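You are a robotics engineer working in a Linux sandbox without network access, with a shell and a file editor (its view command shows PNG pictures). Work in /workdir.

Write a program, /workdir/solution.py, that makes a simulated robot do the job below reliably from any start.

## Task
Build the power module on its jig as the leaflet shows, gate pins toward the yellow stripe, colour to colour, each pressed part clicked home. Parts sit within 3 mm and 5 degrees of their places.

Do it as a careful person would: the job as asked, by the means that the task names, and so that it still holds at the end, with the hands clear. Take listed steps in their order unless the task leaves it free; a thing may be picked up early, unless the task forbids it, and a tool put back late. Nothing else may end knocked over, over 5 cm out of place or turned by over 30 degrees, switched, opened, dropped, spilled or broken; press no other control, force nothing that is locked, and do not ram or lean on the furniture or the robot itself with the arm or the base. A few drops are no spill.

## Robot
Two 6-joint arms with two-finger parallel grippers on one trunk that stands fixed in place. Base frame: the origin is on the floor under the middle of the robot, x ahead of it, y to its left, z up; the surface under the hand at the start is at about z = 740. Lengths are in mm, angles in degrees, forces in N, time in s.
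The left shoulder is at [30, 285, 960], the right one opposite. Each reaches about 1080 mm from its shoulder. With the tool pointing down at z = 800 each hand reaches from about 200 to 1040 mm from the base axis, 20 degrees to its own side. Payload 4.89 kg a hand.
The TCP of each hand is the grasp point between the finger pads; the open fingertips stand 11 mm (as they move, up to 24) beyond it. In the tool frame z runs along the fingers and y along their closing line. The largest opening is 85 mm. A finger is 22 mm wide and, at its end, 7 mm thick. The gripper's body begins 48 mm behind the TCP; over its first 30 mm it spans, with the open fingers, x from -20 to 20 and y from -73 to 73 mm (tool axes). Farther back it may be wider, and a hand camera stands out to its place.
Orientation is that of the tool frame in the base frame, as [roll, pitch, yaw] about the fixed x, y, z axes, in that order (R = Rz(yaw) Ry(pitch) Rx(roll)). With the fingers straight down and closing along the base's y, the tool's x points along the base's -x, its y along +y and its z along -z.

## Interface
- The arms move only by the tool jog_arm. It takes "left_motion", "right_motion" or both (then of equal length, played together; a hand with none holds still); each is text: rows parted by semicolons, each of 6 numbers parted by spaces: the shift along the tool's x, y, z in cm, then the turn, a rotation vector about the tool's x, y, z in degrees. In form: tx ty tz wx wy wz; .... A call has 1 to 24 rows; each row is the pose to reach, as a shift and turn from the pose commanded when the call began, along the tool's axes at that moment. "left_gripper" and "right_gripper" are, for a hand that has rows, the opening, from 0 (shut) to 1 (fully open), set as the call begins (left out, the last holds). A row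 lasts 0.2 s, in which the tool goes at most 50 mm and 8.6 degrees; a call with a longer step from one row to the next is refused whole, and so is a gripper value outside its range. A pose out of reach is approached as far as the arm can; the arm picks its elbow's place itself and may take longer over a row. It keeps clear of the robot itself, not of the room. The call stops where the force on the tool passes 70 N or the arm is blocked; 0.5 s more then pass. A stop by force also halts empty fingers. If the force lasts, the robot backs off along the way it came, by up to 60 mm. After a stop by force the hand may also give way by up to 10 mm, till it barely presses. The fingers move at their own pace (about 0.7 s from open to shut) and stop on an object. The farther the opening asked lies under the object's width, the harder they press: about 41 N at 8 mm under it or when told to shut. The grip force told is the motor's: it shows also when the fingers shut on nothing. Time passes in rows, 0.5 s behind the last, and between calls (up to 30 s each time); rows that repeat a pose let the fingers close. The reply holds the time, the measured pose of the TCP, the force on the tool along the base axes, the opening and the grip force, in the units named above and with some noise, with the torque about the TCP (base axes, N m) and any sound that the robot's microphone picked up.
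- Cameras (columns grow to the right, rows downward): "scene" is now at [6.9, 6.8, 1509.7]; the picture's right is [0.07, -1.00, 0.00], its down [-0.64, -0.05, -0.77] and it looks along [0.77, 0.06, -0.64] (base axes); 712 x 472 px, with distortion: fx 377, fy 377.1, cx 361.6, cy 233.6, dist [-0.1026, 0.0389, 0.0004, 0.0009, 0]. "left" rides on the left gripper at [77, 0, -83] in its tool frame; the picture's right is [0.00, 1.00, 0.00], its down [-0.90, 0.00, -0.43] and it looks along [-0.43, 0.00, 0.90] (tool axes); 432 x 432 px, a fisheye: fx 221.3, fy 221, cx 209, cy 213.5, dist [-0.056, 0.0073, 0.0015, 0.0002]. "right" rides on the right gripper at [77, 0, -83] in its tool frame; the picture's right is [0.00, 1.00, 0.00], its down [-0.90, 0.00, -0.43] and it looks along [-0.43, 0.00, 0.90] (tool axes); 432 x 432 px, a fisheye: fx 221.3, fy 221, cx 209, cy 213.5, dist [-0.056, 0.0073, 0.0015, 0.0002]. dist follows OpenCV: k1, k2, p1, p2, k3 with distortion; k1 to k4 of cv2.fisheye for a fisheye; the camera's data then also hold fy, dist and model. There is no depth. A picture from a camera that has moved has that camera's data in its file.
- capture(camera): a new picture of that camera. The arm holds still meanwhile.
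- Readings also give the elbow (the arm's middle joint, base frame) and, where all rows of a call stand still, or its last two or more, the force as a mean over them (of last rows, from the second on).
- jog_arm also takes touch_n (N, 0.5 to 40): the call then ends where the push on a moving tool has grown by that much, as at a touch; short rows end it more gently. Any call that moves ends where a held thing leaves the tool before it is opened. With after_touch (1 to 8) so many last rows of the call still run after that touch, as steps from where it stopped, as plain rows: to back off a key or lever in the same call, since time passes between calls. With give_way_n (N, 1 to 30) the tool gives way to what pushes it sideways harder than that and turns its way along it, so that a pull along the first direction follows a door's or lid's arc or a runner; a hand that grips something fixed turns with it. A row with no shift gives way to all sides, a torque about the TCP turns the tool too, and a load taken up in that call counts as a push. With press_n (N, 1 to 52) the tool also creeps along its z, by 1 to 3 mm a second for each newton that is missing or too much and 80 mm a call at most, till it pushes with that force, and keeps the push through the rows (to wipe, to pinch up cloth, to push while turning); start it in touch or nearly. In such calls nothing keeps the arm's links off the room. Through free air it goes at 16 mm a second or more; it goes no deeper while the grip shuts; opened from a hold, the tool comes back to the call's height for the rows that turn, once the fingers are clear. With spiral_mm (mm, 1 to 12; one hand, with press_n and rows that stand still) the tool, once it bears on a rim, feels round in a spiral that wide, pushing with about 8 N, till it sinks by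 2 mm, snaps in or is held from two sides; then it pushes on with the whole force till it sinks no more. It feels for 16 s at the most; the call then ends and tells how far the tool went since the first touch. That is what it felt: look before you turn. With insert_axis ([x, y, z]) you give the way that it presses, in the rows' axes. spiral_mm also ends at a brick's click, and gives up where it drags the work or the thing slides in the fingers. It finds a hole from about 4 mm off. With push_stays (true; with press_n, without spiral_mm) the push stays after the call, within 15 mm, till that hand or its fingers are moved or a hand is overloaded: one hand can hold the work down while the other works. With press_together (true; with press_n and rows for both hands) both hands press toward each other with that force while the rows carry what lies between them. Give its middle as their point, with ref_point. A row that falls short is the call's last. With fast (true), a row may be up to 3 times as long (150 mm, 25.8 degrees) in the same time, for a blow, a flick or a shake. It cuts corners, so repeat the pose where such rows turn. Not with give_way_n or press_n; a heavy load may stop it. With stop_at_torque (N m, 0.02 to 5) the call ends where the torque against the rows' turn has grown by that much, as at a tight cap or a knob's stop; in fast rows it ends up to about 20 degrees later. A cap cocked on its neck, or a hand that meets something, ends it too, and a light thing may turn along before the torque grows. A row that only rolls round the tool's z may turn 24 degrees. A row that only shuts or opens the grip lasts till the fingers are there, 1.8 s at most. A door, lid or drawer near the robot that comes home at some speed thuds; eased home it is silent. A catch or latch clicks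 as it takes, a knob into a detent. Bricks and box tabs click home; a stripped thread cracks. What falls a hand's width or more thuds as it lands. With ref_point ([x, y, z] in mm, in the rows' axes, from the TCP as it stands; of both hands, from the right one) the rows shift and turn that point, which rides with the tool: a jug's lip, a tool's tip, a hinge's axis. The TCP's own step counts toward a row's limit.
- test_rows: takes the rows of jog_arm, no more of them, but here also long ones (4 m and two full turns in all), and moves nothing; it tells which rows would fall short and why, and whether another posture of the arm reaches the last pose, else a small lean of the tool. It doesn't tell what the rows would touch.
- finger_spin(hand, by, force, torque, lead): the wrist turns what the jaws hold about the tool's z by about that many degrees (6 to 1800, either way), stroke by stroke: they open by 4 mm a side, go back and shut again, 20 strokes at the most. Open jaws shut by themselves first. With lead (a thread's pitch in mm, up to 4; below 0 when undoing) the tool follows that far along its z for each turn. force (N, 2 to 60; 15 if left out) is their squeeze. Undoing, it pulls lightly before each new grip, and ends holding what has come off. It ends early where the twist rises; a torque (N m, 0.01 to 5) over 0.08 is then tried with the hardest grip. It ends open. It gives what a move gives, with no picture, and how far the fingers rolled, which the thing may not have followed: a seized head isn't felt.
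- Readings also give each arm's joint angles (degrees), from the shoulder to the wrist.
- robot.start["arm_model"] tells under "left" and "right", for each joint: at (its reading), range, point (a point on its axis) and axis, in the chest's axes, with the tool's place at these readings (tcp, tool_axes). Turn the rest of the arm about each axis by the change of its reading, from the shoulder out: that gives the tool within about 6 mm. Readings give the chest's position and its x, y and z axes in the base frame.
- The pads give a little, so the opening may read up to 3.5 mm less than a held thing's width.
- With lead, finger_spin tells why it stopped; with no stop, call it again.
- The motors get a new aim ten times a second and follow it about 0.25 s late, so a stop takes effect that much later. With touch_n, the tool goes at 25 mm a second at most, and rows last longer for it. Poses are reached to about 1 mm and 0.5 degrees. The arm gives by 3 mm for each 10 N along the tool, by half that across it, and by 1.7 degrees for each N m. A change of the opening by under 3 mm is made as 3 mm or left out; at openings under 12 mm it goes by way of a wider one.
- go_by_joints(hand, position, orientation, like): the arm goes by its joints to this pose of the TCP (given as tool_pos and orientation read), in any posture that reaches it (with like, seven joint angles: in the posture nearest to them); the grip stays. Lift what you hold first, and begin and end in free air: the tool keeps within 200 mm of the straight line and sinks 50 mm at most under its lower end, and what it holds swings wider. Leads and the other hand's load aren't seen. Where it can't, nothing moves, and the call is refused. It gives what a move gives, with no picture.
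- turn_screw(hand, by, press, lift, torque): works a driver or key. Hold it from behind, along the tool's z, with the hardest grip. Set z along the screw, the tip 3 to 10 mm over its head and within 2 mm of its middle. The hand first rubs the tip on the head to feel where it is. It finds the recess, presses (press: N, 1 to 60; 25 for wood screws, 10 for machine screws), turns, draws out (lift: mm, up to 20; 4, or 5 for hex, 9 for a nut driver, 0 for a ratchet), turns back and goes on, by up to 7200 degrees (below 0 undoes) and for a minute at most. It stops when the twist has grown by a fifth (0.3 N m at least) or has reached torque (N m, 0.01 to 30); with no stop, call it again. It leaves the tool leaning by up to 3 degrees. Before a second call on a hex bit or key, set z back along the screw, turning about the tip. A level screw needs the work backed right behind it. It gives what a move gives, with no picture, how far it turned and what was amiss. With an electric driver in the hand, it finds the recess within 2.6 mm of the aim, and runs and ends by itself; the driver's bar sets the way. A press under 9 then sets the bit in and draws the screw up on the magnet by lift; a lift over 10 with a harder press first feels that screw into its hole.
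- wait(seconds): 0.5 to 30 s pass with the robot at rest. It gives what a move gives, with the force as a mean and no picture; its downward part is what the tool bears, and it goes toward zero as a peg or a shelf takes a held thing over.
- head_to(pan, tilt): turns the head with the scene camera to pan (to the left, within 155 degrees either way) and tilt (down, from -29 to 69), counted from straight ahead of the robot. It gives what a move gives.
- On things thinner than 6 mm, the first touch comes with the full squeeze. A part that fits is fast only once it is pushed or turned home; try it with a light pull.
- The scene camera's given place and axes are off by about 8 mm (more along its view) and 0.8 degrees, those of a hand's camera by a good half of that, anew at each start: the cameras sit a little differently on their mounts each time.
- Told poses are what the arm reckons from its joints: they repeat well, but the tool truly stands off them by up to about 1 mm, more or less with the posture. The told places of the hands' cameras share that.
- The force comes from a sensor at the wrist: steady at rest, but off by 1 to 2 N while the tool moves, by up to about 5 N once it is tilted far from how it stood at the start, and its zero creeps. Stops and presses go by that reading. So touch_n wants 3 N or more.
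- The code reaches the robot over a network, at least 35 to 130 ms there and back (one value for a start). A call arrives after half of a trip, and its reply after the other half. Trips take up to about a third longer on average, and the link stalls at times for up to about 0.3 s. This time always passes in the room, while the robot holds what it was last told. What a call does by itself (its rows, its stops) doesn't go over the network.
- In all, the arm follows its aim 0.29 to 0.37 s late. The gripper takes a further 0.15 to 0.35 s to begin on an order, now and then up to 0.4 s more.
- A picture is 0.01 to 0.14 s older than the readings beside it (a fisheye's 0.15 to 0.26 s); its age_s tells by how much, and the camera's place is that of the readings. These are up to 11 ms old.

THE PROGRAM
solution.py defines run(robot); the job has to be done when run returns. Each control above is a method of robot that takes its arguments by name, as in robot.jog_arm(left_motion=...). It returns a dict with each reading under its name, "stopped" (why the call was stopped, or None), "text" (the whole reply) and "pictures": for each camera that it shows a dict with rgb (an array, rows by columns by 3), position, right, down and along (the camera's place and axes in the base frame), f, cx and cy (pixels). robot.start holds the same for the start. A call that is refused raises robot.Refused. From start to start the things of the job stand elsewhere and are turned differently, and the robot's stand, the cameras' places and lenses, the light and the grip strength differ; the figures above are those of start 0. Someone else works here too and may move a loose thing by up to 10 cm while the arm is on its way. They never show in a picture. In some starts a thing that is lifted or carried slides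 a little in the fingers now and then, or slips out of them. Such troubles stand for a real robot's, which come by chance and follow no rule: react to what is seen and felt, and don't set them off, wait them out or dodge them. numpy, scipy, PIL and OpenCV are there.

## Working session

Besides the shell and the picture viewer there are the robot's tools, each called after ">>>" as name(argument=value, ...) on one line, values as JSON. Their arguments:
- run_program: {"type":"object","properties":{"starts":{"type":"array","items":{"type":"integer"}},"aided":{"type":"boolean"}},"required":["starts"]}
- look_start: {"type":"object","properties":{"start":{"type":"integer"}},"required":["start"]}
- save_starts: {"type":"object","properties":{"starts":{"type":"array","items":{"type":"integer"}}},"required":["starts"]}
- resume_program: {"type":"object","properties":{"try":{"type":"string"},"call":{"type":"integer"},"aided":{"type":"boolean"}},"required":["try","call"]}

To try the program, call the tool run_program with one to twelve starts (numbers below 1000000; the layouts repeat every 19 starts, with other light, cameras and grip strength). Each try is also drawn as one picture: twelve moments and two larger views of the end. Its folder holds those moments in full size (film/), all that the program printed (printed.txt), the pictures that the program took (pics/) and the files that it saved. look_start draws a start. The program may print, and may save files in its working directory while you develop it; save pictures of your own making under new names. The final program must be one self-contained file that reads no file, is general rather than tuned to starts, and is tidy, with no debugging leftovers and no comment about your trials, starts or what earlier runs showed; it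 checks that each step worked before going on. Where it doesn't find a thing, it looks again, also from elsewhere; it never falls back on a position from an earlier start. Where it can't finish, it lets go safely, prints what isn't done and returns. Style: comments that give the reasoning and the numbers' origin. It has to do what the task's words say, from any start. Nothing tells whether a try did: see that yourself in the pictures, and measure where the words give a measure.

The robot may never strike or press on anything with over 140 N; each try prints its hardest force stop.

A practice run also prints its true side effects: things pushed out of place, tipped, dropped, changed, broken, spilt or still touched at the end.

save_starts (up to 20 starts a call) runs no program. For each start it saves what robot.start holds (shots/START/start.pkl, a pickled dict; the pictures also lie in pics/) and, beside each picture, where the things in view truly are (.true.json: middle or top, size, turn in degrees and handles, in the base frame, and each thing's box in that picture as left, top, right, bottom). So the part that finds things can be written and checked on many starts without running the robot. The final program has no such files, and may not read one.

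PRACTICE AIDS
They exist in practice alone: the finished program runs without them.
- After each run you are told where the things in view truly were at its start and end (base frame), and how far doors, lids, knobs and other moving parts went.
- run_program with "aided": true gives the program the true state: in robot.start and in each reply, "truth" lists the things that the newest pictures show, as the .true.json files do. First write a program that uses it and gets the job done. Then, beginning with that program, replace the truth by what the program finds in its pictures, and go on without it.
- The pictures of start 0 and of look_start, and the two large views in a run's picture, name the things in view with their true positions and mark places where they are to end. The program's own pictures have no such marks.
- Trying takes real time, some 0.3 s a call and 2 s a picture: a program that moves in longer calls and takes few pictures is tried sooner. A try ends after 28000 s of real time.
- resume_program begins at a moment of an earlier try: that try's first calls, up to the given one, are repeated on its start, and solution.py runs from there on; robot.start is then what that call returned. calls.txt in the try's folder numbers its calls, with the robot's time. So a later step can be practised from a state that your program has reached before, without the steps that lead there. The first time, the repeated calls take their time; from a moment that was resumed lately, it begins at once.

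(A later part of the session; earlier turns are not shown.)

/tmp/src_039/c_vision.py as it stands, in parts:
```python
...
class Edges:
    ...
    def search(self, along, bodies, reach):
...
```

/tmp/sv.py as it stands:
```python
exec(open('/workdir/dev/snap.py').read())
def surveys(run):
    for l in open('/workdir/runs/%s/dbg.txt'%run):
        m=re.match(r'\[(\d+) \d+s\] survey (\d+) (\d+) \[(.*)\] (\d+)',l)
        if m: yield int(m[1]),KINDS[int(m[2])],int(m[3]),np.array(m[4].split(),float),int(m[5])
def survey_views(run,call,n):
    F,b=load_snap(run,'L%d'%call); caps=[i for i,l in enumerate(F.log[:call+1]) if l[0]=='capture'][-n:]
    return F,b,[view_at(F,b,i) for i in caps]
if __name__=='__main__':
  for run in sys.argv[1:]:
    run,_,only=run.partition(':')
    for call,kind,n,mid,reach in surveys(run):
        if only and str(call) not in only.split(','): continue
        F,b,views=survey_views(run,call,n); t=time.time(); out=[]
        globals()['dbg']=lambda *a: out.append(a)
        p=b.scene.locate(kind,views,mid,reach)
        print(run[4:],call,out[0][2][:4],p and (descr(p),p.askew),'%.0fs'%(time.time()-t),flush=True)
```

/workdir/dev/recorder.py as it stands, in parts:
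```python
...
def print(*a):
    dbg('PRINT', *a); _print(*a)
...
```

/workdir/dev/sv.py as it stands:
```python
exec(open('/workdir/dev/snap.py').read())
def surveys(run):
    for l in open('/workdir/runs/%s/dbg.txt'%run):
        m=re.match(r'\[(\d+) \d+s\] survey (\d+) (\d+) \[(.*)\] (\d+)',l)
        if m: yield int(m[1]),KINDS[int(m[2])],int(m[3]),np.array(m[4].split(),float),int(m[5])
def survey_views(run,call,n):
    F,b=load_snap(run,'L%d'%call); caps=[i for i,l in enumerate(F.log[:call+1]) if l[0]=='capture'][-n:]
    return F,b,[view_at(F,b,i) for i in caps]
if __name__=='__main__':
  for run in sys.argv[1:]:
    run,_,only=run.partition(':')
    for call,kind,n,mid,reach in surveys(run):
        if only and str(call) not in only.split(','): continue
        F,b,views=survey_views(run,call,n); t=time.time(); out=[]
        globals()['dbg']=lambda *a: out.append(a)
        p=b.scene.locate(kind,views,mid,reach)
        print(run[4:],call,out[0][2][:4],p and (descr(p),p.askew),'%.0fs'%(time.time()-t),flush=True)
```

```bash
cd /workdir; sed -n 1700,2124p solution.py
```

```text
        return np.linalg.norm(outside[outside[:, 2] < 2], axis=1).min(initial=60)


# ---------------------------------------------------------------------------------------------- the job

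# The leaflet's steps in their order.
SEATS = ([Seat(BASEPLATE, 0, 0, BED_Z, 22, 5, -6.5, (0, 0, 5)), Seat(FRAME, 0, 0, FRAME_Z, 19, 1, 1, (0, -16, 18))]
         + [Seat(BUSHING, *POSTS[i], FLOOR_Z, 17, 6.5, 11, (0, 0, 18), 1) for i in (0, 3, 1, 2)]
         + [Seat(SUBSTRATE, x, BAY_Y, FLOOR_Z, 16, 9, 19, (0, LUG_Y, 37)) for x in BAYS]
         + [Seat(kind, x, BAY_Y, 29, 10, 7, 12, (0, 0, 38), 1) for kind, x in zip(TERMINALS, (-TERMINAL_X, TERMINAL_X))]
         + [Seat(HEADER, x, HEADER_Y, 29, 10, 5.5, 11.5, (0, 12.5, 19), 1) for x in BAYS]
         + [Seat(LID, 0, LID_Y, FRAME_TOP, 21, 9, 1.2, (0, -8, 6), 1)]
         + [Seat(kind, x, BAY_Y + LUG_Y, LID_TOP, 15, 10, 7, (0, 0, 19), 1) for kind, x in zip(COVERS, BAYS)]
         + [Seat(BAR, 0, HEADER_Y, 48, 8, 4.5, 3, (0, 0, 12), 1)])


class Builder:
    def __init__(self, robot):
        self.hands = [Hand(robot, 'left'), Hand(robot, 'right')]
        self.scene = Scene()
        self.move = None            # the last one begun
        self.source = None          # where its part was taken from
        self.placed = None          # the part that has been let go in its seat, till it is pressed home

    # Looking

    def park(self, hand):
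        rest = shift(520, hand.sign * 620, 960) @ POINTING_DOWN
        if distance(hand.T, rest) > 20:
            hand.travel(rest, self.scene.obstacles())

    def use(self, hand):
        """Only one arm is over the bench at a time."""
        for other in self.hands:
            if other is not hand:
                self.park(other)

    def look(self, hand):
        view = hand.view(*hand.photograph())
        return self.scene.balanced(view, [Body(hand.load.shape, hand.T @ hand.load.T)] if hand.load else [])

    def hover(self, hand, point, reach, opening=20.0, bound_for=None, slant=0, bearing=0):
        """Bring a camera over a point, as near to that slant as the arm can, and turned to suit the next pose."""
        self.use(hand)
        obstacles = self.scene.obstacles()
        for more in range(0, 49 - slant, 8):
            poses = hand.sight_poses(np.r_[point[:2], BENCH_Z], reach + more, slant + more, bearing)
            gap, lowest = hand.room(poses, obstacles, (opening,))
            poses = poses[(gap > 10) & (lowest > TRAVEL_HEIGHT + 2)]
            if len(poses) > 3:
                effort = hand.effort(poses) + (0 if bound_for is None else 1.5 * hand.effort(poses, bound_for))
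                return hand.travel(poses[np.argmin(effort)], obstacles, opening)
        raise Setback('the %s hand cannot look at %s' % (hand.side, np.round(point[:2])))

    def nearer_hand(self, point):
        return self.hands[int(point[1] < 0)]

    def sweep(self, stagger):
        """Pictures of the whole strip of bench that the arms can reach.  Each shows some 180 mm around."""
        shots = []
        for hand, columns in zip(self.hands, ((50, 300, 550), (-450, -200))):
            for x, y in [(735, y) for y in columns] + [(955, y) for y in columns[::-1]]:
                self.hover(hand, (x, y + stagger), 285)
                shots.append((hand, hand.photograph()))
        return shots

    def get_bearings(self, stagger):
        """Find the jig, calibrate both cameras on it, and chart the bench with all parts."""
        scene, shots = self.scene, self.sweep(stagger)
        scene.module = [Body(JIG, find_jig([scene.balanced(hand.view(*shot)) for hand, shot in shots]))]
        for hand in self.hands[::-1]:
            self.use(hand)
            views = []
            for goal in calibration_poses(hand, scene.module[0].T, scene.obstacles()):
                hand.travel(goal, scene.obstacles())
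                views.append(self.look(hand))
            scene.module[0].T = calibrate(hand, views, scene.module[0].T)
        views = [scene.balanced(hand.view(*shot)) for hand, shot in shots]
        scene.chart(views)
        scene.recognise(views, [view.eye for view in views], 200)

    def survey(self, kind, point, reach, least=LIKELY, hunches=()):
        """Look for a part from three sides, which also finds it askew or on top of the module."""
        hand, views = self.nearer_hand(point), []
        for choices in ((-80, -50, -25), (0,), (80, 50, 25)):
            for bearing in choices:
                with contextlib.suppress(Setback):
                    self.hover(hand, point, 190 + reach / 3, slant=28 * (bearing != 0), bearing=bearing)
                    views.append(self.look(hand))
                    break
        wide = reach > 60           # the rim of a wide search is seen poorly, so what it finds gets a second look
        part = len(views) > 1 and self.scene.locate(kind, views, point, reach, FAINT if wide else least, hunches)
        if part and wide:
            return self.survey(kind, part.middle, 30, least, [part.T])
        if part:
            self.scene.loose.append(part)
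            self.scene.strays = [stray for stray in self.scene.strays if not overlap(stray, part)]

    def scan(self, point):
        """Look for parts that lie on the bench around a point."""
        point = np.clip(point[:2], (650, -520), (955, 620))
        self.hover(self.nearer_hand(point), point, 260)
        view = self.look(self.nearer_hand(point))
        self.scene.update(view, view.eye, 190)

    def search(self, kind):
        """Look for a missing part: where it was lost, on the module, all over the bench, then at what is odd."""
        scene = self.scene
        hints, scene.hints = scene.hints[::-1], []

        def visit(points, *survey):
            for point in points:
                with contextlib.suppress(Setback):
                    if scene.missing(kind):
                        self.survey(kind, point, *survey) if survey else self.scan(point)

        for least in (LIKELY, FAINT):       # when it is nowhere else, a poor match is worth a try
            visit(hints)
            visit(hints, 110, least)
            visit([hint[:2] + step for hint in hints for step in ((-70, 70), (-70, -70))])
            visit([apply(scene.module[0].T, side * 70 * X) for side in (-1, 1)], 80, least)
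            visit([(x, y + stagger) for stagger in (0, 125) for y in range(-450, 551, 250) for x in (735, 955)])
            visit([stray.middle for stray in scene.strays], 40, least)
        if scene.missing(kind):
            raise DeadEnd('a %s is nowhere to be seen' % kind.name)

    # Moving a part

    def plan(self, parts, seat):
        """Of these parts the one that needs the fewest moves, and its first move."""
        planners = [Planner(self.scene, self.hands, part, seat) for part in parts]
        for stops in range(4):
            for planner in planners:
                move = planner.first_move(planner.part.T, stops)
                if move:
                    return planner.part, move
        for planner in planners:
            move = planner.push()
            if move:
                return planner.part, move
        self.scene.strays = []
        self.doubt(parts[0], 'no way was found to take the %s')

    def doubt(self, part, complaint):
        """Give up the move; the part will be measured anew, from several sides."""
        self.scene.doubts.append(part.middle)
        raise Setback(complaint % part.shape.name)

    def inspect(self, part, move):
        """Look at a part from close above; returns it as it is found there, and the view."""
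        kind, place = part.shape, part.middle
        self.hover(move.hand, place, 190 if kind.large else 162, move.opening, part.T @ move.grasp)
        view = self.look(move.hand)
        self.scene.update(view, place, 75)
        found = [body for body in self.scene.loose if body.shape is kind and np.linalg.norm(body.middle - place) < 25]
        if not found:
            self.scene.hints.append(place)
            raise Setback('the %s is no longer where it was' % kind.name)
        return min(found, key=lambda body: np.linalg.norm(body.middle - place)), view

    def above(self, hand, goal, opening):
        """The pose straight over `goal` at which the hand and its load are at the height for travelling."""
        lowest = hand.room(goal[None], self.scene.obstacles(), (opening,), hand.load, -90)[1][0]
        return raised(goal, max(15, TRAVEL_HEIGHT + 2 - lowest))

    def confirm(self, part, top_view, view):
        """Refine a part's pose by a second view, from over the grasp; is it still there, and does it lie that way?"""
        kind, others = part.shape, [body for body in self.scene.bodies if body is not part]
        flats = [Flat(v, part.middle, kind.radius + 35, 1.0 + kind.large) for v in (top_view, view)]
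        steep = view.eye[2] - BENCH_Z > 0.5 * np.linalg.norm(view.eye - part.middle)
        judged = [self.scene.judge(kind, T, flats[:1 + steep], others) for T in [part.T] + part.rivals * int(steep)]
        merit, _, best = max(judged, key=lambda entry: entry[0])
        misread = merit > judged[0][0] + 0.08
        part.T = (best if misread else judged[0][2]).T
        evidence = fit(part, [view], others, HELD_FAST, reaches=(2.5,))[1] + flats[1].likeness(part)
        # A dark part that shines reaches 0.7.  The baseplate reaches 1.9, but 1.2 with one end off its stand.
        if misread or evidence < (1.4 if kind is BASEPLATE else 0.6):
            self.doubt(part, 'the %s does not lie as it seemed to')

    def pick(self, part, move, top_view):
        """Take a part.  The pads give, so the opening may read 3.5 mm less than its width."""
        hand, scene, width = move.hand, self.scene, move.grip.width
        self.use(hand)
        hand.travel(self.above(hand, backed(part.T @ move.grasp, 12), width), scene.obstacles(), move.opening)
        if not part.surveyed:
            self.confirm(part, top_view, self.look(hand))
        goal = part.T @ move.grasp
        if hand.posture(goal[None])[1][0] < 1:
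            self.doubt(part, 'the %s is out of reach after all')
        hand.approach(backed(goal, 12), goal, 2.5)
        arrived = distance(hand.T, goal) < 3
        if arrived:
            hand.grip(0)
        wedged = 5 * (part.askew and part.shape.plate)      # between the jig's pins it cannot turn to fit the pads
        if not (arrived and max(1.0, width - 3.5) < hand.opening < width + 1.5 + wedged):
            hand.grip(move.opening)
            hand.go(backed(hand.aim, 15))
            scene.misses.append(goal)
            self.doubt(part, 'the fingers did not get hold of the %s as they should')
        hand.load, hand.holds = Body(part.shape, centred(inverse(hand.T) @ part.T, move.grip)), True
        scene.loose.remove(part)
        self.source = None if part.askew else part.T

    def push(self, part, move):
        """Slide a part along with the shut fingertips.  It may turn or fall over, so it is measured anew."""
        hand, start = move.hand, part.T @ move.grasp
        self.use(hand)
        hand.travel(self.above(hand, start, 0), self.scene.obstacles(), 0)
        self.scene.misses.append(start)
        if not hand.approach(raised(start, 12), start, 2.5):
            hand.feel(move.target @ move.grasp, force=2 * TOUCH)
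            part.T = shift(*(hand.T - start)[:2, 3], 0) @ part.T
        self.doubt(part, 'the %s has to be pushed into the open first')

    def set_down(self, move, target):
        hand, scene = move.hand, self.scene
        goal = target @ inverse(hand.load.T)
        hand.travel(self.above(hand, goal, hand.opening), scene.obstacles())
        hand.approach(raised(goal, 9), raised(goal, -3), 1.2)
        scene.loose.append(Body(hand.load.shape, hand.load.shape.settled(target)))
        hand.load = None
        hand.grip(opening_for(move.grip, 3))
        if abs(hand.T[2, 1]) > 0.3:         # one finger is under the part
            hand.go(backed(hand.aim, 55))

    # Fitting a part

    def locate_module(self, view, held=()):
        """Set the module where this view shows it, which takes out the error of this arm in this posture."""
        module = self.scene.module
        T, quality = fit(module[0], [view], [*self.scene.bodies, *held], FLAT,
                         riders=[body for body in module[1:] if body.shape.large])
        change = T @ np.linalg.inv(module[0].T)
        if quality < 0.5:
            raise Setback('the module does not look as it should')
        for body in module:
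            body.T = change @ body.T
        return change

    def locate_load(self, hand, view):
        """A plate may have slid or tipped between the pads, which tells at its ends."""
        held = Body(hand.load.shape, hand.T @ hand.load.T)
        T, quality = max((fit(held, [view], self.scene.bodies, (5, 1, 8, 1, 5, 2), hand.T[:3, :3], reaches)
                          for reaches in ((2.5, 1.5), (8, 4, 2.5, 1.5))),
                         key=lambda found: found[1] - distance(found[0], held.T) / 100)
        if quality < 0.5:
            raise Setback('the %s is not in the fingers as it was taken' % held.shape.name)
        hand.load.T = inverse(hand.T) @ T

    def insert(self, move, seat):
        """Bring the held part into its seat, with a light push only."""
        hand, scene, kind = move.hand, self.scene, seat.kind
        clicks = hand.clicks
        for _ in range(2):
            hand.travel(raised(move.target, seat.entry + 9) @ inverse(hand.load.T), scene.obstacles())
            view = self.look(hand)
            if kind.plate:
                self.locate_load(hand, view)
            move.target = self.locate_module(view, [Body(kind, hand.T @ hand.load.T)]) @ move.target
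            goal = move.target @ inverse(hand.load.T)
            hand.go(raised(goal, seat.entry + 8))
            hand.feel(raised(goal, -5), 1.5)
            if hand.T[2, 3] - goal[2, 3] > seat.slack:
                hand.jog([hand.aim] * 3, press_n=9, spiral_mm=3)
            if -3.5 < hand.T[2, 3] - goal[2, 3] < seat.slack or hand.clicks > clicks:
                return
        scene.misses.append(self.source @ move.grasp)
        raise Setback('the %s does not go into its seat' % kind.name)

    def press_home(self, hand, seat, clicks):
        """Push on the placed part with shut fingertips, since it would slide between the pads; tells if it is home."""
        place, goals, leans = self.placed.T, [], []
        yaws = (90, 270) if seat.kind is HEADER else ANY_TURN       # the fingers' flat side passes beside its pins
        for angle, yaw, lean in itertools.product(seat.kind.turns[:2], yaws, range(0, 19, 3)):
            T = place @ turn(Z, angle) @ shift(*seat.top) @ turn(Z, yaw) @ POINTING_DOWN
            tipped = rotation_vector(hand.toward_shoulder(T[:3, 3], lean))
            goals.append(nudged(T, np.r_[0, 0, 0, tipped], T[:3, 3]) @ shift(0, 0, -fingertip(0)))
            leans.append(lean)
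        goals = np.array(goals)
        gap = hand.room(goals, self.scene.obstacles(without=self.placed), (0,))[0]
        # Under load the fingertips creep away from the shoulder: they press on the near side, to creep onto the part.
        reach = np.linalg.norm(goals[:, :3, 3] - hand.shoulder, axis=1)
        cost = hand.effort(goals) + 40 * np.array(leans) + 10 * reach - 60 * np.clip(gap, 0, 4) + 9999 * (gap < 0)
        goal = goals[cost.argmin()]
        hand.rise(100)
        hand.go(raised(goal, hand.aim[2, 3] - goal[2, 3]), 0, rest=3)
        for force, aside in ((30, 0), (50, 0.8), (50, -0.8)) if seat.clicks else ((6, 0), (15, 0)):
            aim = shift(*aside * place[:3, 1]) @ goal
            hand.go(raised(aim, 12), rest=1)
            touched = hand.feel(raised(aim, -4), 2)
            if touched and hand.T[2, 3] - goal[2, 3] < seat.slack + 1:
                hand.jog([hand.aim] * 8, press_n=force)
            height = hand.T[2, 3] - goal[2, 3]
            hand.go(raised(hand.aim, 40))       # the press has left the commanded pose up to 27 mm too deep
            if touched and abs(height) < 1.8 and self.clicks >= clicks + seat.clicks:
                return True
        return touched and abs(height) < 1.0        # all the way down under the hardest push, though no click was heard

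    @property
    def clicks(self):
        return sum(hand.clicks for hand in self.hands)

    def recover(self):
        """Get back to empty hands, high over the bench.  A part that is still held is set down again."""
        for hand in self.hands:
            if hand.load and hand.holds:
                self.set_down(self.move, self.move.target if self.source is None else self.source)
            elif hand.load:
                self.scene.hints.append(apply(hand.T @ hand.load.T, hand.load.shape.middle))
                hand.load = None
            hand.rise(90)

    def find(self, kind):
        """Clear up what was lost or doubted, and return the parts of a kind that may be taken next."""
        scene = self.scene
        for part in [body for body in scene.loose if any(math.dist(body.middle, place) < 10 for place in scene.doubts)]:
            scene.doubts = [place for place in scene.doubts if math.dist(part.middle, place) >= 10]
            scene.loose.remove(part)
            self.survey(part.shape, part.middle, 45, hunches=[part.T])
            if scene.missing(part.shape):
                scene.hints.append(part.middle)
        if scene.missing(kind):
            self.search(kind)
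        parts = [body for body in scene.loose if body.shape is kind]
        return [body for body in parts if body.askew] or parts      # a fallen one may be in the way of the others

    def advance(self, seat):
        """One move toward filling a seat; returns the hand that is to press the part, if it is in."""
        scene, parts, view = self.scene, self.find(seat.kind), None
        if parts[0].askew and seat.holds(parts[0].T, scene.module[0].T):    # it fell right into its place
            hand, place = self.nearer_hand(parts[0].middle), scene.module[0].T @ seat.offset
            self.hover(hand, place[:3, 3], 200)
            place = self.locate_module(self.look(hand)) @ place
            scene.loose.remove(parts[0])
            return self.settle(hand, Body(seat.kind, place))
        part, move = self.plan(parts, seat)
        for _ in range(0 if part.surveyed else 2):
            hand = move.hand
            part, view = self.inspect(part, move)
            part, move = self.plan([part], seat)
            if move.hand is hand:
                break
        if not move.grip:
            return self.push(part, move)
        self.move = move
        self.pick(part, move, view)
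        if not move.final:
            return self.set_down(move, move.target)
        self.insert(move, seat)
        move.hand.load = None
        move.hand.grip(opening_for(move.grip, 2.5))
        return self.settle(move.hand, Body(seat.kind, move.target))

    def settle(self, hand, part):
        self.placed = part
        self.scene.module.append(part)
        return hand

    def fit_part(self, seat):
        """Fill a seat.  A part may need four moves; the other rounds are for mishaps."""
        clicks, hand = self.clicks, None
        for _ in range(16):
            try:
                self.recover()
                hand = hand or self.advance(seat)
                if hand and self.press_home(hand, seat, clicks):
                    return
                if hand:
                    hand = None
                    self.scene.loose.append(self.scene.module.pop())
                    self.doubt(self.placed, 'the %s is not home')
            except Setback as setback:
                print(setback)
        raise DeadEnd('the %s could not be fitted' % seat.kind.name)

    def begin(self):
        for stagger in (0, 70, -70):
            try:
                return self.get_bearings(stagger)
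            except Setback as setback:
                print(setback)
                self.recover()
        raise DeadEnd('the jig was not found')

    def review(self):
        """A last look at the module: the names of the parts in plain sight that do not show as they should."""
        module, hand = self.scene.module, self.nearer_hand(self.scene.module[0].middle)
        self.hover(hand, module[0].middle, 220)
        view = self.look(hand)
        self.locate_module(view)
        return [part.shape.name for part in module[1:] if Edges(view, part, module, 2.5).expected > 30
                and fit(part, [view], module, HELD_FAST, reaches=(2.5,))[1] < 0.3]

    def withdraw(self):
        """Leave the work with empty hands.  A part that cannot be put back is lowered till it rests on something."""
        with contextlib.suppress(Setback):
            self.recover()
        for hand in self.hands:
            with contextlib.suppress(Setback):
                if hand.load:
                    hand.load = None
                    hand.feel(raised(hand.aim, BENCH_Z - hand.T[2, 3]))
                    hand.grip(hand.opening + 8)
                hand.rise(130)
                self.park(hand)


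def backed(T, height):
    """A tool pose raised, but along the pads' faces if they are not upright."""
    return shift(*height * unit(Z - T[:3, 1] * T[2, 1])) @ T


def run(robot):
    builder, to_do = Builder(robot), list(SEATS)
    try:
        builder.begin()
        while to_do:
            builder.fit_part(to_do[0])
            to_do.pop(0)
        amiss = builder.review()
        print('The module is built.' if not amiss else 'Fitted, but not seen in place: ' + ', '.join(amiss))
    except (DeadEnd, Setback) as reason:
        print('Stopped: %s. Not fitted: %s' % (reason, ', '.join(seat.kind.name for seat in to_do) or 'nothing'))
    finally:
        builder.withdraw()
```

```bash
cd /workdir; cat dev/d.sh; for s in 111 113 114 115; do echo == $s; grep -n -E "did not get hold|slipped|no way|no longer|does not|not home" runs/039_start$s/printed.txt | cut -c1-160; done
```

```text
#!/bin/bash
# compact dbg: d.sh run from to [extra grep -v args]
r=$1; a=$2; b=$3; shift 3
awk -v a=$a -v b=$b '{n=substr($1,2)+0; if(n>=a && n<=b) print}' /workdir/runs/$r/dbg.txt | grep -v -e '  rival' "$@" | cut -d' ' -f1,3- | sed 's/  */ /g; s/\[ /[/g; s/ \]/]/g; s/-\?0\. /0 /g; s/-\?0\.\]/0]/g; s/^\[//' | cut -c1-150
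== 111
1:the bushing does not lie as it seemed to
2:the fingers did not get hold of the bushing as they should
3:the fingers did not get hold of the bushing as they should
4:the header slipped out of the fingers
== 113
1:the frame does not lie as it seemed to
2:the fingers did not get hold of the frame as they should
3:the fingers did not get hold of the frame as they should
4:no way was found to take the lid
== 114
1:the yellow cover slipped out of the fingers
== 115
1:the fingers did not get hold of the header as they should
```

```bash
cd /workdir; grep -n "dbg(" src/*.py | cut -c1-200; grep -n -i -E "setback|SETBACK|did not|does not" runs/039_start111/dbg.txt | cut -c1-160 | head; head -c 1500 runs/039_start111/dbg.txt
```

```text
src/f_calibration.py:60:    dbg('cal', hand.side, hand.mount_error[:3, 3], rotation_vector(hand.mount_error), jig[:3, 3], 'slips', slips.std(0))
src/g_scene.py:131:                            dbg('  found', kind.name, merit, body.middle)
src/g_scene.py:135:                    dbg('  found' if body in self.loose else '  dropped', body.shape.name, merit, body.middle)
src/g_scene.py:199:        dbg('located', kind.name, np.sort([j[0] for j in found + level])[::-1][:6], part and part.middle, part and part.T[2, :3])
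src/g_scene.py:209:        dbg('   ->', merit, part.askew, part.middle, heading_of(part.T))
src/g_scene.py:220:                dbg('  rival', kind.name, rivals[0][1], area / rivals[0][0], quality, merit, known + 0, body.middle, heading_of(body.T), body.T[2, :3])
src/g_scene.py:237:                    dbg('tracked', quality)
src/g_scene.py:252:                dbg('stray', x, y, length, width)
src/i_job.py:133:                    dbg('plan', seat.kind.name, 'stops', stops, move.hand.side, 'w', move.grip.width, 'lean', lean_of(planner.part.T @ move.grasp),
src/i_job.py:139:                dbg('plan push', move.hand.side, planner.part.middle, (move.target - planner.part.T)[:3, 3], lean_of(planner.part.T @ move.grasp))
src/i_job.py:176:        dbg('hover fit', steep, np.array([j[0] for j in judged]), evidence, part.middle)
src/i_job.py:192:        dbg('at grasp', (inverse(goal) @ hand.T)[:3, 3], rotation_vector(inverse(goal) @ hand.T))
src/i_job.py:198:            dbg('opening', hand.opening, width)
src/i_job.py:223:        dbg('set down', hand.T[2, 3] - goal[2, 3], hand.force)
src/i_job.py:238:        dbg('module', quality, T[:3, 3] - module[0].T[:3, 3], heading_of(T) - heading_of(module[0].T))
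src/i_job.py:251:        dbg('in hand', quality, (inverse(hand.T) @ T)[:3, 3] - hand.load.T[:3, 3], rotation_vector(inverse(hand.T) @ T @ inverse(hand.load.T)))
src/i_job.py:269:            dbg('   feel', (inverse(move.target) @ hand.T @ hand.load.T)[:3, 3], 'F', hand.force, 'o', hand.opening)
src/i_job.py:272:                dbg('   spiral', (inverse(move.target) @ hand.T @ hand.load.T)[:3, 3], 'F', hand.force, 'o', hand.opening)
src/i_job.py:302:            dbg('   press', force, touched, height, hand.force, 'lean', leans[cost.argmin()], gap[cost.argmin()], 'clicks', self.clicks - clicks)
src/i_job.py:400:        dbg('review', np.array([(Edges(view, part, module, 2.5).expected, fit(part, [view], module, HELD_FAST, reaches=(2.5,))[1]) for part in module[1:]]).T)
253:[234 459s] PRINT the bushing does not lie as it seemed to
260:[246 488s] PRINT the fingers did not get hold of the bushing as they should
267:[258 515s] PRINT the fingers did not get hold of the bushing as they should
[38 60s] cal right [ 0.58 -2.6  -1.96] [-0.17  0.27 -0.05] [819.56 150.06 740.  ] slips [0.15 0.23 0.16]
[55 99s] cal left [2.71 3.08 5.19] [0.12 0.35 0.14] [819.4  151.18 740.  ] slips [0.31 0.1  0.32]
[55 99s]   rival frame 0.66 1.0 1.0 1.34 0 [809.38 403.24 749.  ] 89.59 [0. 0. 1.]
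[55 99s]   rival frame 0.66 0.88 0.83 1.11 0 [809.39 403.23 749.  ] -90.43 [0. 0. 1.]
[55 99s]   found frame 1.34 [809.38 403.24 749.  ]
[55 99s]   rival baseplate 0.86 1.0 1.0 1.44 0 [920.29 351.41 754.5 ] 103.58 [0. 0. 1.]
[55 99s]   rival baseplate 0.86 0.92 0.5 0.96 0 [917.19 357.35 742.5 ] 103.44 [0. 0. 1.]
[55 99s]   found baseplate 1.44 [920.29 351.41 754.5 ]
[55 99s]   rival lid 0.62 1.0 0.78 1.11 0 [ 923.88 -127.64  755.  ] -93.29 [0. 0. 1.]
[55 99s]   rival lid 0.62 0.88 0.5 0.83 0 [ 922.43 -123.32  743.  ] -93.21 [0. 0. 1.]
[55 99s]   rival lid 0.62 0.75 0.46 0.71 0 [ 923.85 -127.76  755.  ] 86.72 [0. 0. 1.]
[55 99s]   rival lid 0.72 1.0 0.93 1.3 0 [ 924.22 -125.24  755.  ] -93.35 [0. 0. 1.]
[55 99s]   rival lid 0.72 0.88 0.7 1.08 0 [ 924.75 -130.83  743.  ] -93.32 [0. 0. 1.]
[55 99s]   rival lid 0.72 0.82 0.54 0.83 0 [ 924.25 -125.25  755.  ] 86.67 [0. 0. 1.]
[55 99s]   rival lid 0.72 0.7 0.35 0.65 0 [ 925.72 -130.78  743.  ] 86.62 [0. 0. 1.]
[55 99s]   found lid 1.3 [ 924.22 -125.24  755.  ]
[55 99s]   rival shorting bar 0.93 1.0 1.0 1.25 0 [ 696.61 -115.38  745.5 ] 89.86 [0. 1. 0.]
[55 99s]   rival shorting bar 0.93 1.0 1.0 1.25 0 [ 696.61 -115.38  745.5 ] -90.14 [0. 1. 0.]
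[55 99s
```

```bash
cd /workdir; dev/d.sh 039_start111 226 290 -e found -e '  dropped'; echo; grep -n PRINT runs/039_start113/dbg.txt runs/039_start115/dbg.txt | cut -c1-160
```

```text
229 heard snap
229 press 30 True -0.38 [-6.2 1.79 24.23] lean 0 1.0 clicks 1
230 ===== 5 bushing
230 plan bushing stops 2 left w 13.8 lean 0.0 0.0 to [707.79 120.5 746.9] merit 5.12 167
232 plan bushing stops 2 left w 13.8 lean 0.0 0.0 to [707.79 120.5 746.9] merit 5.12 167
234 hover fit True [-0.29] -0.99 [923.15 186.48 746.9]
234 PRINT the bushing does not lie as it seemed to
241 survey 10 3 [923.15 186.48 746.9] 45
241 located bushing [1.38 1.38 1.3 1.3 1.2 1.2] [912.95 267.77 746.9] [0 1. 0]
241 -> 1.38 False [912.95 267.77 746.9] -90.65
241 plan bushing stops 2 left w 13.8 lean 0.0 0.0 to [707.79 144.5 746.9] merit 5.14 168
244 at grasp [0.25 -0.22 -9.71] [-0.1 -0.2 0.05]
244 opening 22.8 13.8
246 PRINT the fingers did not get hold of the bushing as they should
253 survey 10 3 [912.95 267.77 746.9] 45
253 located bushing [1.37 1.37 1.37 1.37 1.37 1.34] [913.58 267.75 745.3] [0 1. 0.03]
253 -> 1.37 False [913.48 267.53 746.9] -91.05
253 plan bushing stops 2 left w 13.8 lean 15.0 15.0 to [707.79 144.5 746.9] merit 4.97 168
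256 at grasp [-1.08 -0.12 -5.91] [-0.17 -0.1 -0.24]
256 opening 22.8 13.8
258 PRINT the fingers did not get hold of the bushing as they should
265 survey 10 3 [913.48 267.53 746.9] 45
265 located bushing [1.34 1.34 1.32 1.32 1.31 1.31] [913.93 267.79 746.9] [0 1. 0]
265 -> 1.34 False [913.93 267.79 746.9] -89.17
265 plan bushing stops 2 left w 18.0 lean 0.0 0.0 to [707.79 144.5 746.9] merit 4.63 168
269 at grasp [0.01 0.07 0.02] [0 0.1 -0.07]
275 set down 0.2 [0.5 -0.2 0.4]
277 plan bushing stops 1 left w 13.8 lean 45.0 45.0 to [700 140 740.05] merit 2.87 25
279 plan bushing stops 1 left w 13.8 lean 45.0 45.0 to [700 140 740.05] merit 2.87 25
281 hover fit True [1.25] 1.73 [699.59 140.96 746.9]
283 at grasp [-0.14 0.15 0.48] [0.01 0.1 -0.21]
289 set down 0.11 [-0.1 1.3 3.]

runs/039_start113/dbg.txt:218:[97 202s] PRINT the frame does not lie as it seemed to
runs/039_start113/dbg.txt:225:[112 242s] PRINT the fingers did not get hold of the frame as they should
runs/039_start113/dbg.txt:232:[128 277s] PRINT the fingers did not get hold of the frame as they should
runs/039_start113/dbg.txt:509:[540 1041s] PRINT no way was found to take the lid
runs/039_start113/dbg.txt:641:[733 1430s] PRINT The module is built.
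runs/039_start115/dbg.txt:492:[415 815s] PRINT the fingers did not get hold of the header as they should
runs/039_start115/dbg.txt:683:[685 1300s] PRINT The module is built.
```

```bash
cd /workdir; dev/d.sh 039_start113 88 160 -e found -e '  dropped'; echo; dev/d.sh 039_start113 536 580 -e found -e '  dropped';  echo; dev/d.sh 039_start115 405 440 -e found -e '  dropped'; cat /tmp/v4.py
```

```text
90 press 6 True -0.28 [-1.23 1.15 5.53] lean 0 5.0 clicks 0
91 ===== 1 frame
92 plan frame stops 0 left w 59.0 lean 0.0 0.0 to [870.41 49.64 761.] merit 2.16 2
94 plan frame stops 0 left w 59.0 lean 0.0 0.0 to [870.41 49.64 761.] merit 2.16 2
97 hover fit True [0.56 0.25] -0.34 [883.87 387.11 749.]
97 PRINT the frame does not lie as it seemed to
104 survey 0 3 [883.87 387.11 749.] 45
104 located frame [1.35 1.35 1.35 1.35 1.35 1.35] [913.55 341.39 749.] [0 0 1.]
104 -> 1.35 False [913.55 341.39 749.] -87.49
104 plan frame stops 1 left w 59.0 lean 12.0 12.0 to [760 572. 740] merit 2.04 19
109 at grasp [-0.09 0.09 -0.07] [0.3 0.02 0.11]
110 opening 12.4 59.0
112 PRINT the fingers did not get hold of the frame as they should
121 survey 0 3 [913.55 341.39 749.] 45
121 located frame [1.37 1.37 1.37 1.37 1.37 1.37] [936.71 342.54 749.] [0 0 1.]
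121 -> 1.37 False [936.71 342.54 749.] -87.5
121 plan frame stops 1 left w 59.0 lean 12.0 12.0 to [760 572. 740] merit -0.09 19
125 at grasp [0.24 0.59 0.03] [0.3 -0.17 0.14]
126 opening 12.4 59.0
128 PRINT the fingers did not get hold of the frame as they should
137 survey 0 3 [936.71 342.54 749.] 45
137 located frame [1.36 1.36 1.36 1.36 1.36 1.36] [959.51 343.98 749.] [0 0 1.]
137 -> 1.36 False [959.51 343.98 749.] -87.52
137 plan frame stops 0 left w 59.0 lean 0.0 0.0 to [870.41 49.64 761.] merit 2.1 2
141 at grasp [0.13 -0.11 0.54] [-0.1 0 0.18]
145 in hand 0.89 [-0.11 0.27 0.03] [-0.58 0.31 0.08]
145 module 1.0 [-0.14 -0.04 0] -0.01
147 feel [0.37 0.96 -0.43] F [-0.4 1.7 0.6] o 59.2
153 press 6 True -0.08 [-1.21 1.24 5.44] lean 0 16.0 clicks 0
154 ===== 2 bushing
154 plan bushing stops 1 left w 13.8 lean 45.0 45.0 to [748. 20 740.05] merit 2.68 22
156 plan bushing stops 1 left w 13.8 lean 45.0 45.0 to [748. 20 740.05] merit 2.68 21
158 hover fit True [1.22] 1.65 [712.15 31.53 746.9]
160 at grasp [0.15 -0.4 0.21] [-0.16 0.1 0.06]

539 press 30 True -0.78 [-7.84 -3.86 23.76] lean 0 9.0 clicks 1
540 ===== 14 lid
546 survey 2 3 [895.24 -187.9 755.] 45
546 located lid [1.27 1.27 1.27 1.27 1.27 1.27] [894.49 -187.65 755.] [0 0 1.]
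546 -> 1.27 False [894.49 -187.65 755.] -83.5
546 plan lid stops 1 right w 47.0 lean 0.0 0.0 to [748. -160 740] merit 1.31 22
551 at grasp [-0.15 -0.03 0.25] [0 0.1 -0.3]
556 set down 6.3 [0.9 0.7 -0.9]
558 plan lid stops 0 left w 47.0 lean 0.0 0.0 to [877.04 50.22 779.] merit -0.26 2
561 plan lid stops 0 left w 47.0 lean 0.0 0.0 to [877.04 50.22 779.] merit -0.26 2
563 hover fit True [1.41] 1.85 [748.31 -160.47 743.]
565 at grasp [-0.07 0.26 -0.35] [0 -0.1 0.06]
570 in hand 0.83 [-0.8 0.15 0.57] [-0.04 0.16 -0.19]
570 module 0.95 [-0.75 -0.52 0] -0.01
572 feel [-0.19 0.33 0.66] F [0.3 0.8 0.3] o 46.8
578 heard snap
578 press 30 True 0.12 [-3.62 2.68 23.65] lean 0 2.95 clicks 1
579 ===== 15 orange cover
579 plan orange cover stops 1 right w 22.0 lean 52.5 37.5 to [760 -148. 740] merit 1.85 29

405 ===== 11 header
405 plan header stops 1 right w 18.0 lean 45.0 45.0 to [700 -100 740] merit 0.58 20
408 plan header stops 1 right w 18.0 lean 45.0 45.0 to [700 -100 740] merit 0.58 20
410 hover fit True [1.28] 1.48 [685.34 -144.04 743.5]
412 at grasp [-0.27 0.14 0.4] [-0.09 -0.1 0.11]
413 opening 0.0 18.0
415 PRINT the fingers did not get hold of the header as they should
422 survey 11 3 [685.34 -144.04 743.5] 45
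422 located header [-1.15] [685.8 -142.05 744.03] [0.01 1. 0.01]
424 plan header stops 1 right w 18.0 lean 52.5 37.5 to [700 -220 740] merit 0.83 21
426 plan header stops 1 right w 18.0 lean 52.5 37.5 to [700 -220 740] merit 0.83 21
430 hover fit True [1.29] 1.67 [689.38 -250.92 743.5]
432 at grasp [0.02 0.56 0.06] [0.07 -0.1 0.17]
438 set down -0.01 [1.2 0.2 1.7]
440 plan header stops 0 right w 7.0 lean 0.0 0.0 to [797.23 42.29 769.] merit 1.78 2
exec(open('/tmp/sv.py').read().split("if __name__")[0])
ims=[]
for a in sys.argv[1:]:
    run,c,p,half=a.split(':'); p=np.array(p.split(','),float); half=int(half)
    call,kind,n,mid,reach=[s for s in surveys(run) if s[0]==int(c)][0]; F,b,views=survey_views(run,call,n)
    for v in (views+views)[:3]:
        im=cv2.getRectSubPix(v.image,(2*half,2*half),tuple(v.project(p))); ims.append(cv2.resize(u8(im),(330,330),interpolation=cv2.INTER_CUBIC))
save(grid(ims,3))
```

```bash
cd /workdir; python - <<'P'
import glob,re
for f in sorted(glob.glob('runs/*/dbg.txt')):
    L=[l.rstrip() for l in open(f) if 'rival' not in l and 'found' not in l and 'stray' not in l and 'dropped' not in l]
    last=None
    for i,l in enumerate(L):
        m=re.search(r'plan (frame|baseplate|lid) stops (\d) (\w+) w ([\d.]+) lean ([\d.]+) ([\d.]+)',l)
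        if 'plan ' in l: last=m
        if 'at grasp' in l and last and float(last.group(5))>1:
            print(f.split('/')[1], last.groups(), '|', ' '.join(L[i+1].split()[2:6]) if i+1<len(L) else '')
P
```

```text
016_start16 ('lid', '1', 'left', '47.0', '45.31', '45.31') | set down True 1.66
016_start18 ('baseplate', '1', 'left', '52.0', '15.0', '15.0') | set down True 4.0
017_start10 ('lid', '1', 'right', '47.0', '30.0', '30.0') | PRINT the lid slipped
017_start12 ('lid', '1', 'right', '47.0', '12.0', '12.0') | opening 0.0 47.0
017_start12 ('lid', '1', 'right', '47.0', '12.0', '12.0') | opening 0.0 47.0
017_start12 ('lid', '1', 'right', '47.0', '12.0', '12.0') | opening 0.0 47.0
017_start12 ('lid', '1', 'right', '47.0', '21.26', '7.5') | set down True -0.49
017_start17 ('lid', '1', 'right', '47.0', '12.0', '12.0') | opening 0.0 47.0
017_start17 ('lid', '1', 'right', '47.0', '12.0', '12.0') | opening 0.0 47.0
017_start17 ('lid', '1', 'right', '47.0', '12.0', '12.0') | opening 0.0 47.0
017_start17 ('lid', '1', 'right', '47.0', '16.13', '16.13') | set down True 4.46
017_start18 ('baseplate', '1', 'left', '52.0', '15.0', '15.0') | set down True 3.6
017_start6 ('lid', '1', 'right', '47.0', '22.5', '22.5') | set down True 3.8
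017_start8 ('lid', '1', 'right', '47.0', '22.5', '22.5') | set down True 7.4
018_start8 ('lid', '1', 'right', '47.0', '22.5', '22.5') | INJECT any [302.22 37.45
018_start8 ('lid', '1', 'right', '47.0', '22.5', '22.5') | set down True 6.9
022_start1 ('baseplate', '1', 'left', '52.0', '36.45', '38.28') | set down True 7.1
022_start1 ('baseplate', '1', 'left', '52.0', '12.68', '6.65') | set down True 5.45
024_start25 ('baseplate', '1', 'right', '52.0', '45.57', '46.7') | set down True 5.71
024_start25 ('lid', '1', 'right', '47.0', '15.0', '15.0') | set down True 7.9
024_start31 ('lid', '1', 'right', '47.0', '12.0', '12.0') | set down True 4.74
024_start34 ('baseplate', '1', 'left', '52.0', '8.54', '6.26') | set down True 7.35
024_start36 ('lid', '1', 'right', '47.0', '12.0', '12.0') | set down True 5.0
025_start27 ('lid', '1', 'right', '47.0', '22.5', '22.5') | set down 7.2 [-1.
025_start29 ('lid', '1', 'right', '47.0', '30.0', '30.0') | set down 8.1 [
025_start35 ('lid', '1', 'right', '47.0', '30.0', '30.0') | PRINT the lid slipped
025_start35 ('lid', '1', 'right', '47.0', '30.0', '30.0') | set down 7.5 [
025_start37 ('baseplate', '1', 'left', '52.0', '15.0', '15.0') | set down 7.8 [-1.4
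026_start42 ('frame', '1', 'left', '59.0', '7.48', '4.67') | set down 0.77 [
026_start48 ('baseplate', '1', 'left', '52.0', '23.82', '29.29') | set down 3.73 [
026_start48 ('frame', '1', 'left', '59.0', '3.39', '1.15') | set down 0.14 [
026_start48 ('lid', '1', 'right', '47.0', '30.0', '30.0') | set down 8.8 [
026_start50 ('lid', '1', 'right', '47.0', '12.0', '12.0') | set down 4.56 [0.
026_start50 ('lid', '1', 'right', '47.0', '38.95', '42.3') | set down 6.41 [-1.8
027_start44 ('baseplate', '1', 'left', '52.0', '1.51', '38.43') | opening 5.0 52.0
028_start44 ('baseplate', '1', 'right', '5.0', '8.57', '17.32') | opening 7.3 5.0
029_start44 ('baseplate', '1', 'right', '5.0', '8.56', '17.51') | set down 6.02 [
029_start44 ('baseplate', '1', 'right', '52.0', '18.63', '13.19') | set down 3.99 [
037_start101 ('lid', '1', 'right', '47.0', '22.5', '22.5') | set down 8.1 [0.1
037_start103 ('lid', '1', 'right', '47.0', '30.0', '30.0') | set down 9.1 [
037_start105 ('lid', '1', 'right', '47.0', '16.13', '16.13') | set down 7.0 [1.8
037_start107 ('lid', '1', 'right', '47.0', '12.0', '12.0') | set down 4.69 [-0.2
038_start108 ('baseplate', '1', 'left', '52.0', '2.4', '3.12') | set down 4.49 [-0.3
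038_start108 ('baseplate', '1', 'left', '52.0', '6.88', '4.41') | set down 5.42 [-0.7
039_start111 ('lid', '1', 'right', '47.0', '37.5', '37.5') | set down 7.7 [-1.
039_start112 ('lid', '1', 'right', '47.0', '12.0', '12.0') | set down 4.86 [1.4
039_start113 ('baseplate', '1', 'left', '52.0', '15.0', '15.0') | set down 8.0 [-0.1
039_start113 ('frame', '1', 'left', '59.0', '12.0', '12.0') | opening 12.4 59.0
039_start113 ('frame', '1', 'left', '59.0', '12.0', '12.0') | opening 12.4 59.0
039_start120 ('lid', '1', 'right', '47.0', '22.5', '22.5') | set down 8.0 [-0.7
```

```bash
cd /workdir; python /tmp/v4.py 039_start113:104:913,341,749:130 039_start113:121:936,341,749:130 039_start111:241:913,268,747:70 2>&1 | tail -3
```

```text
(no output)
```

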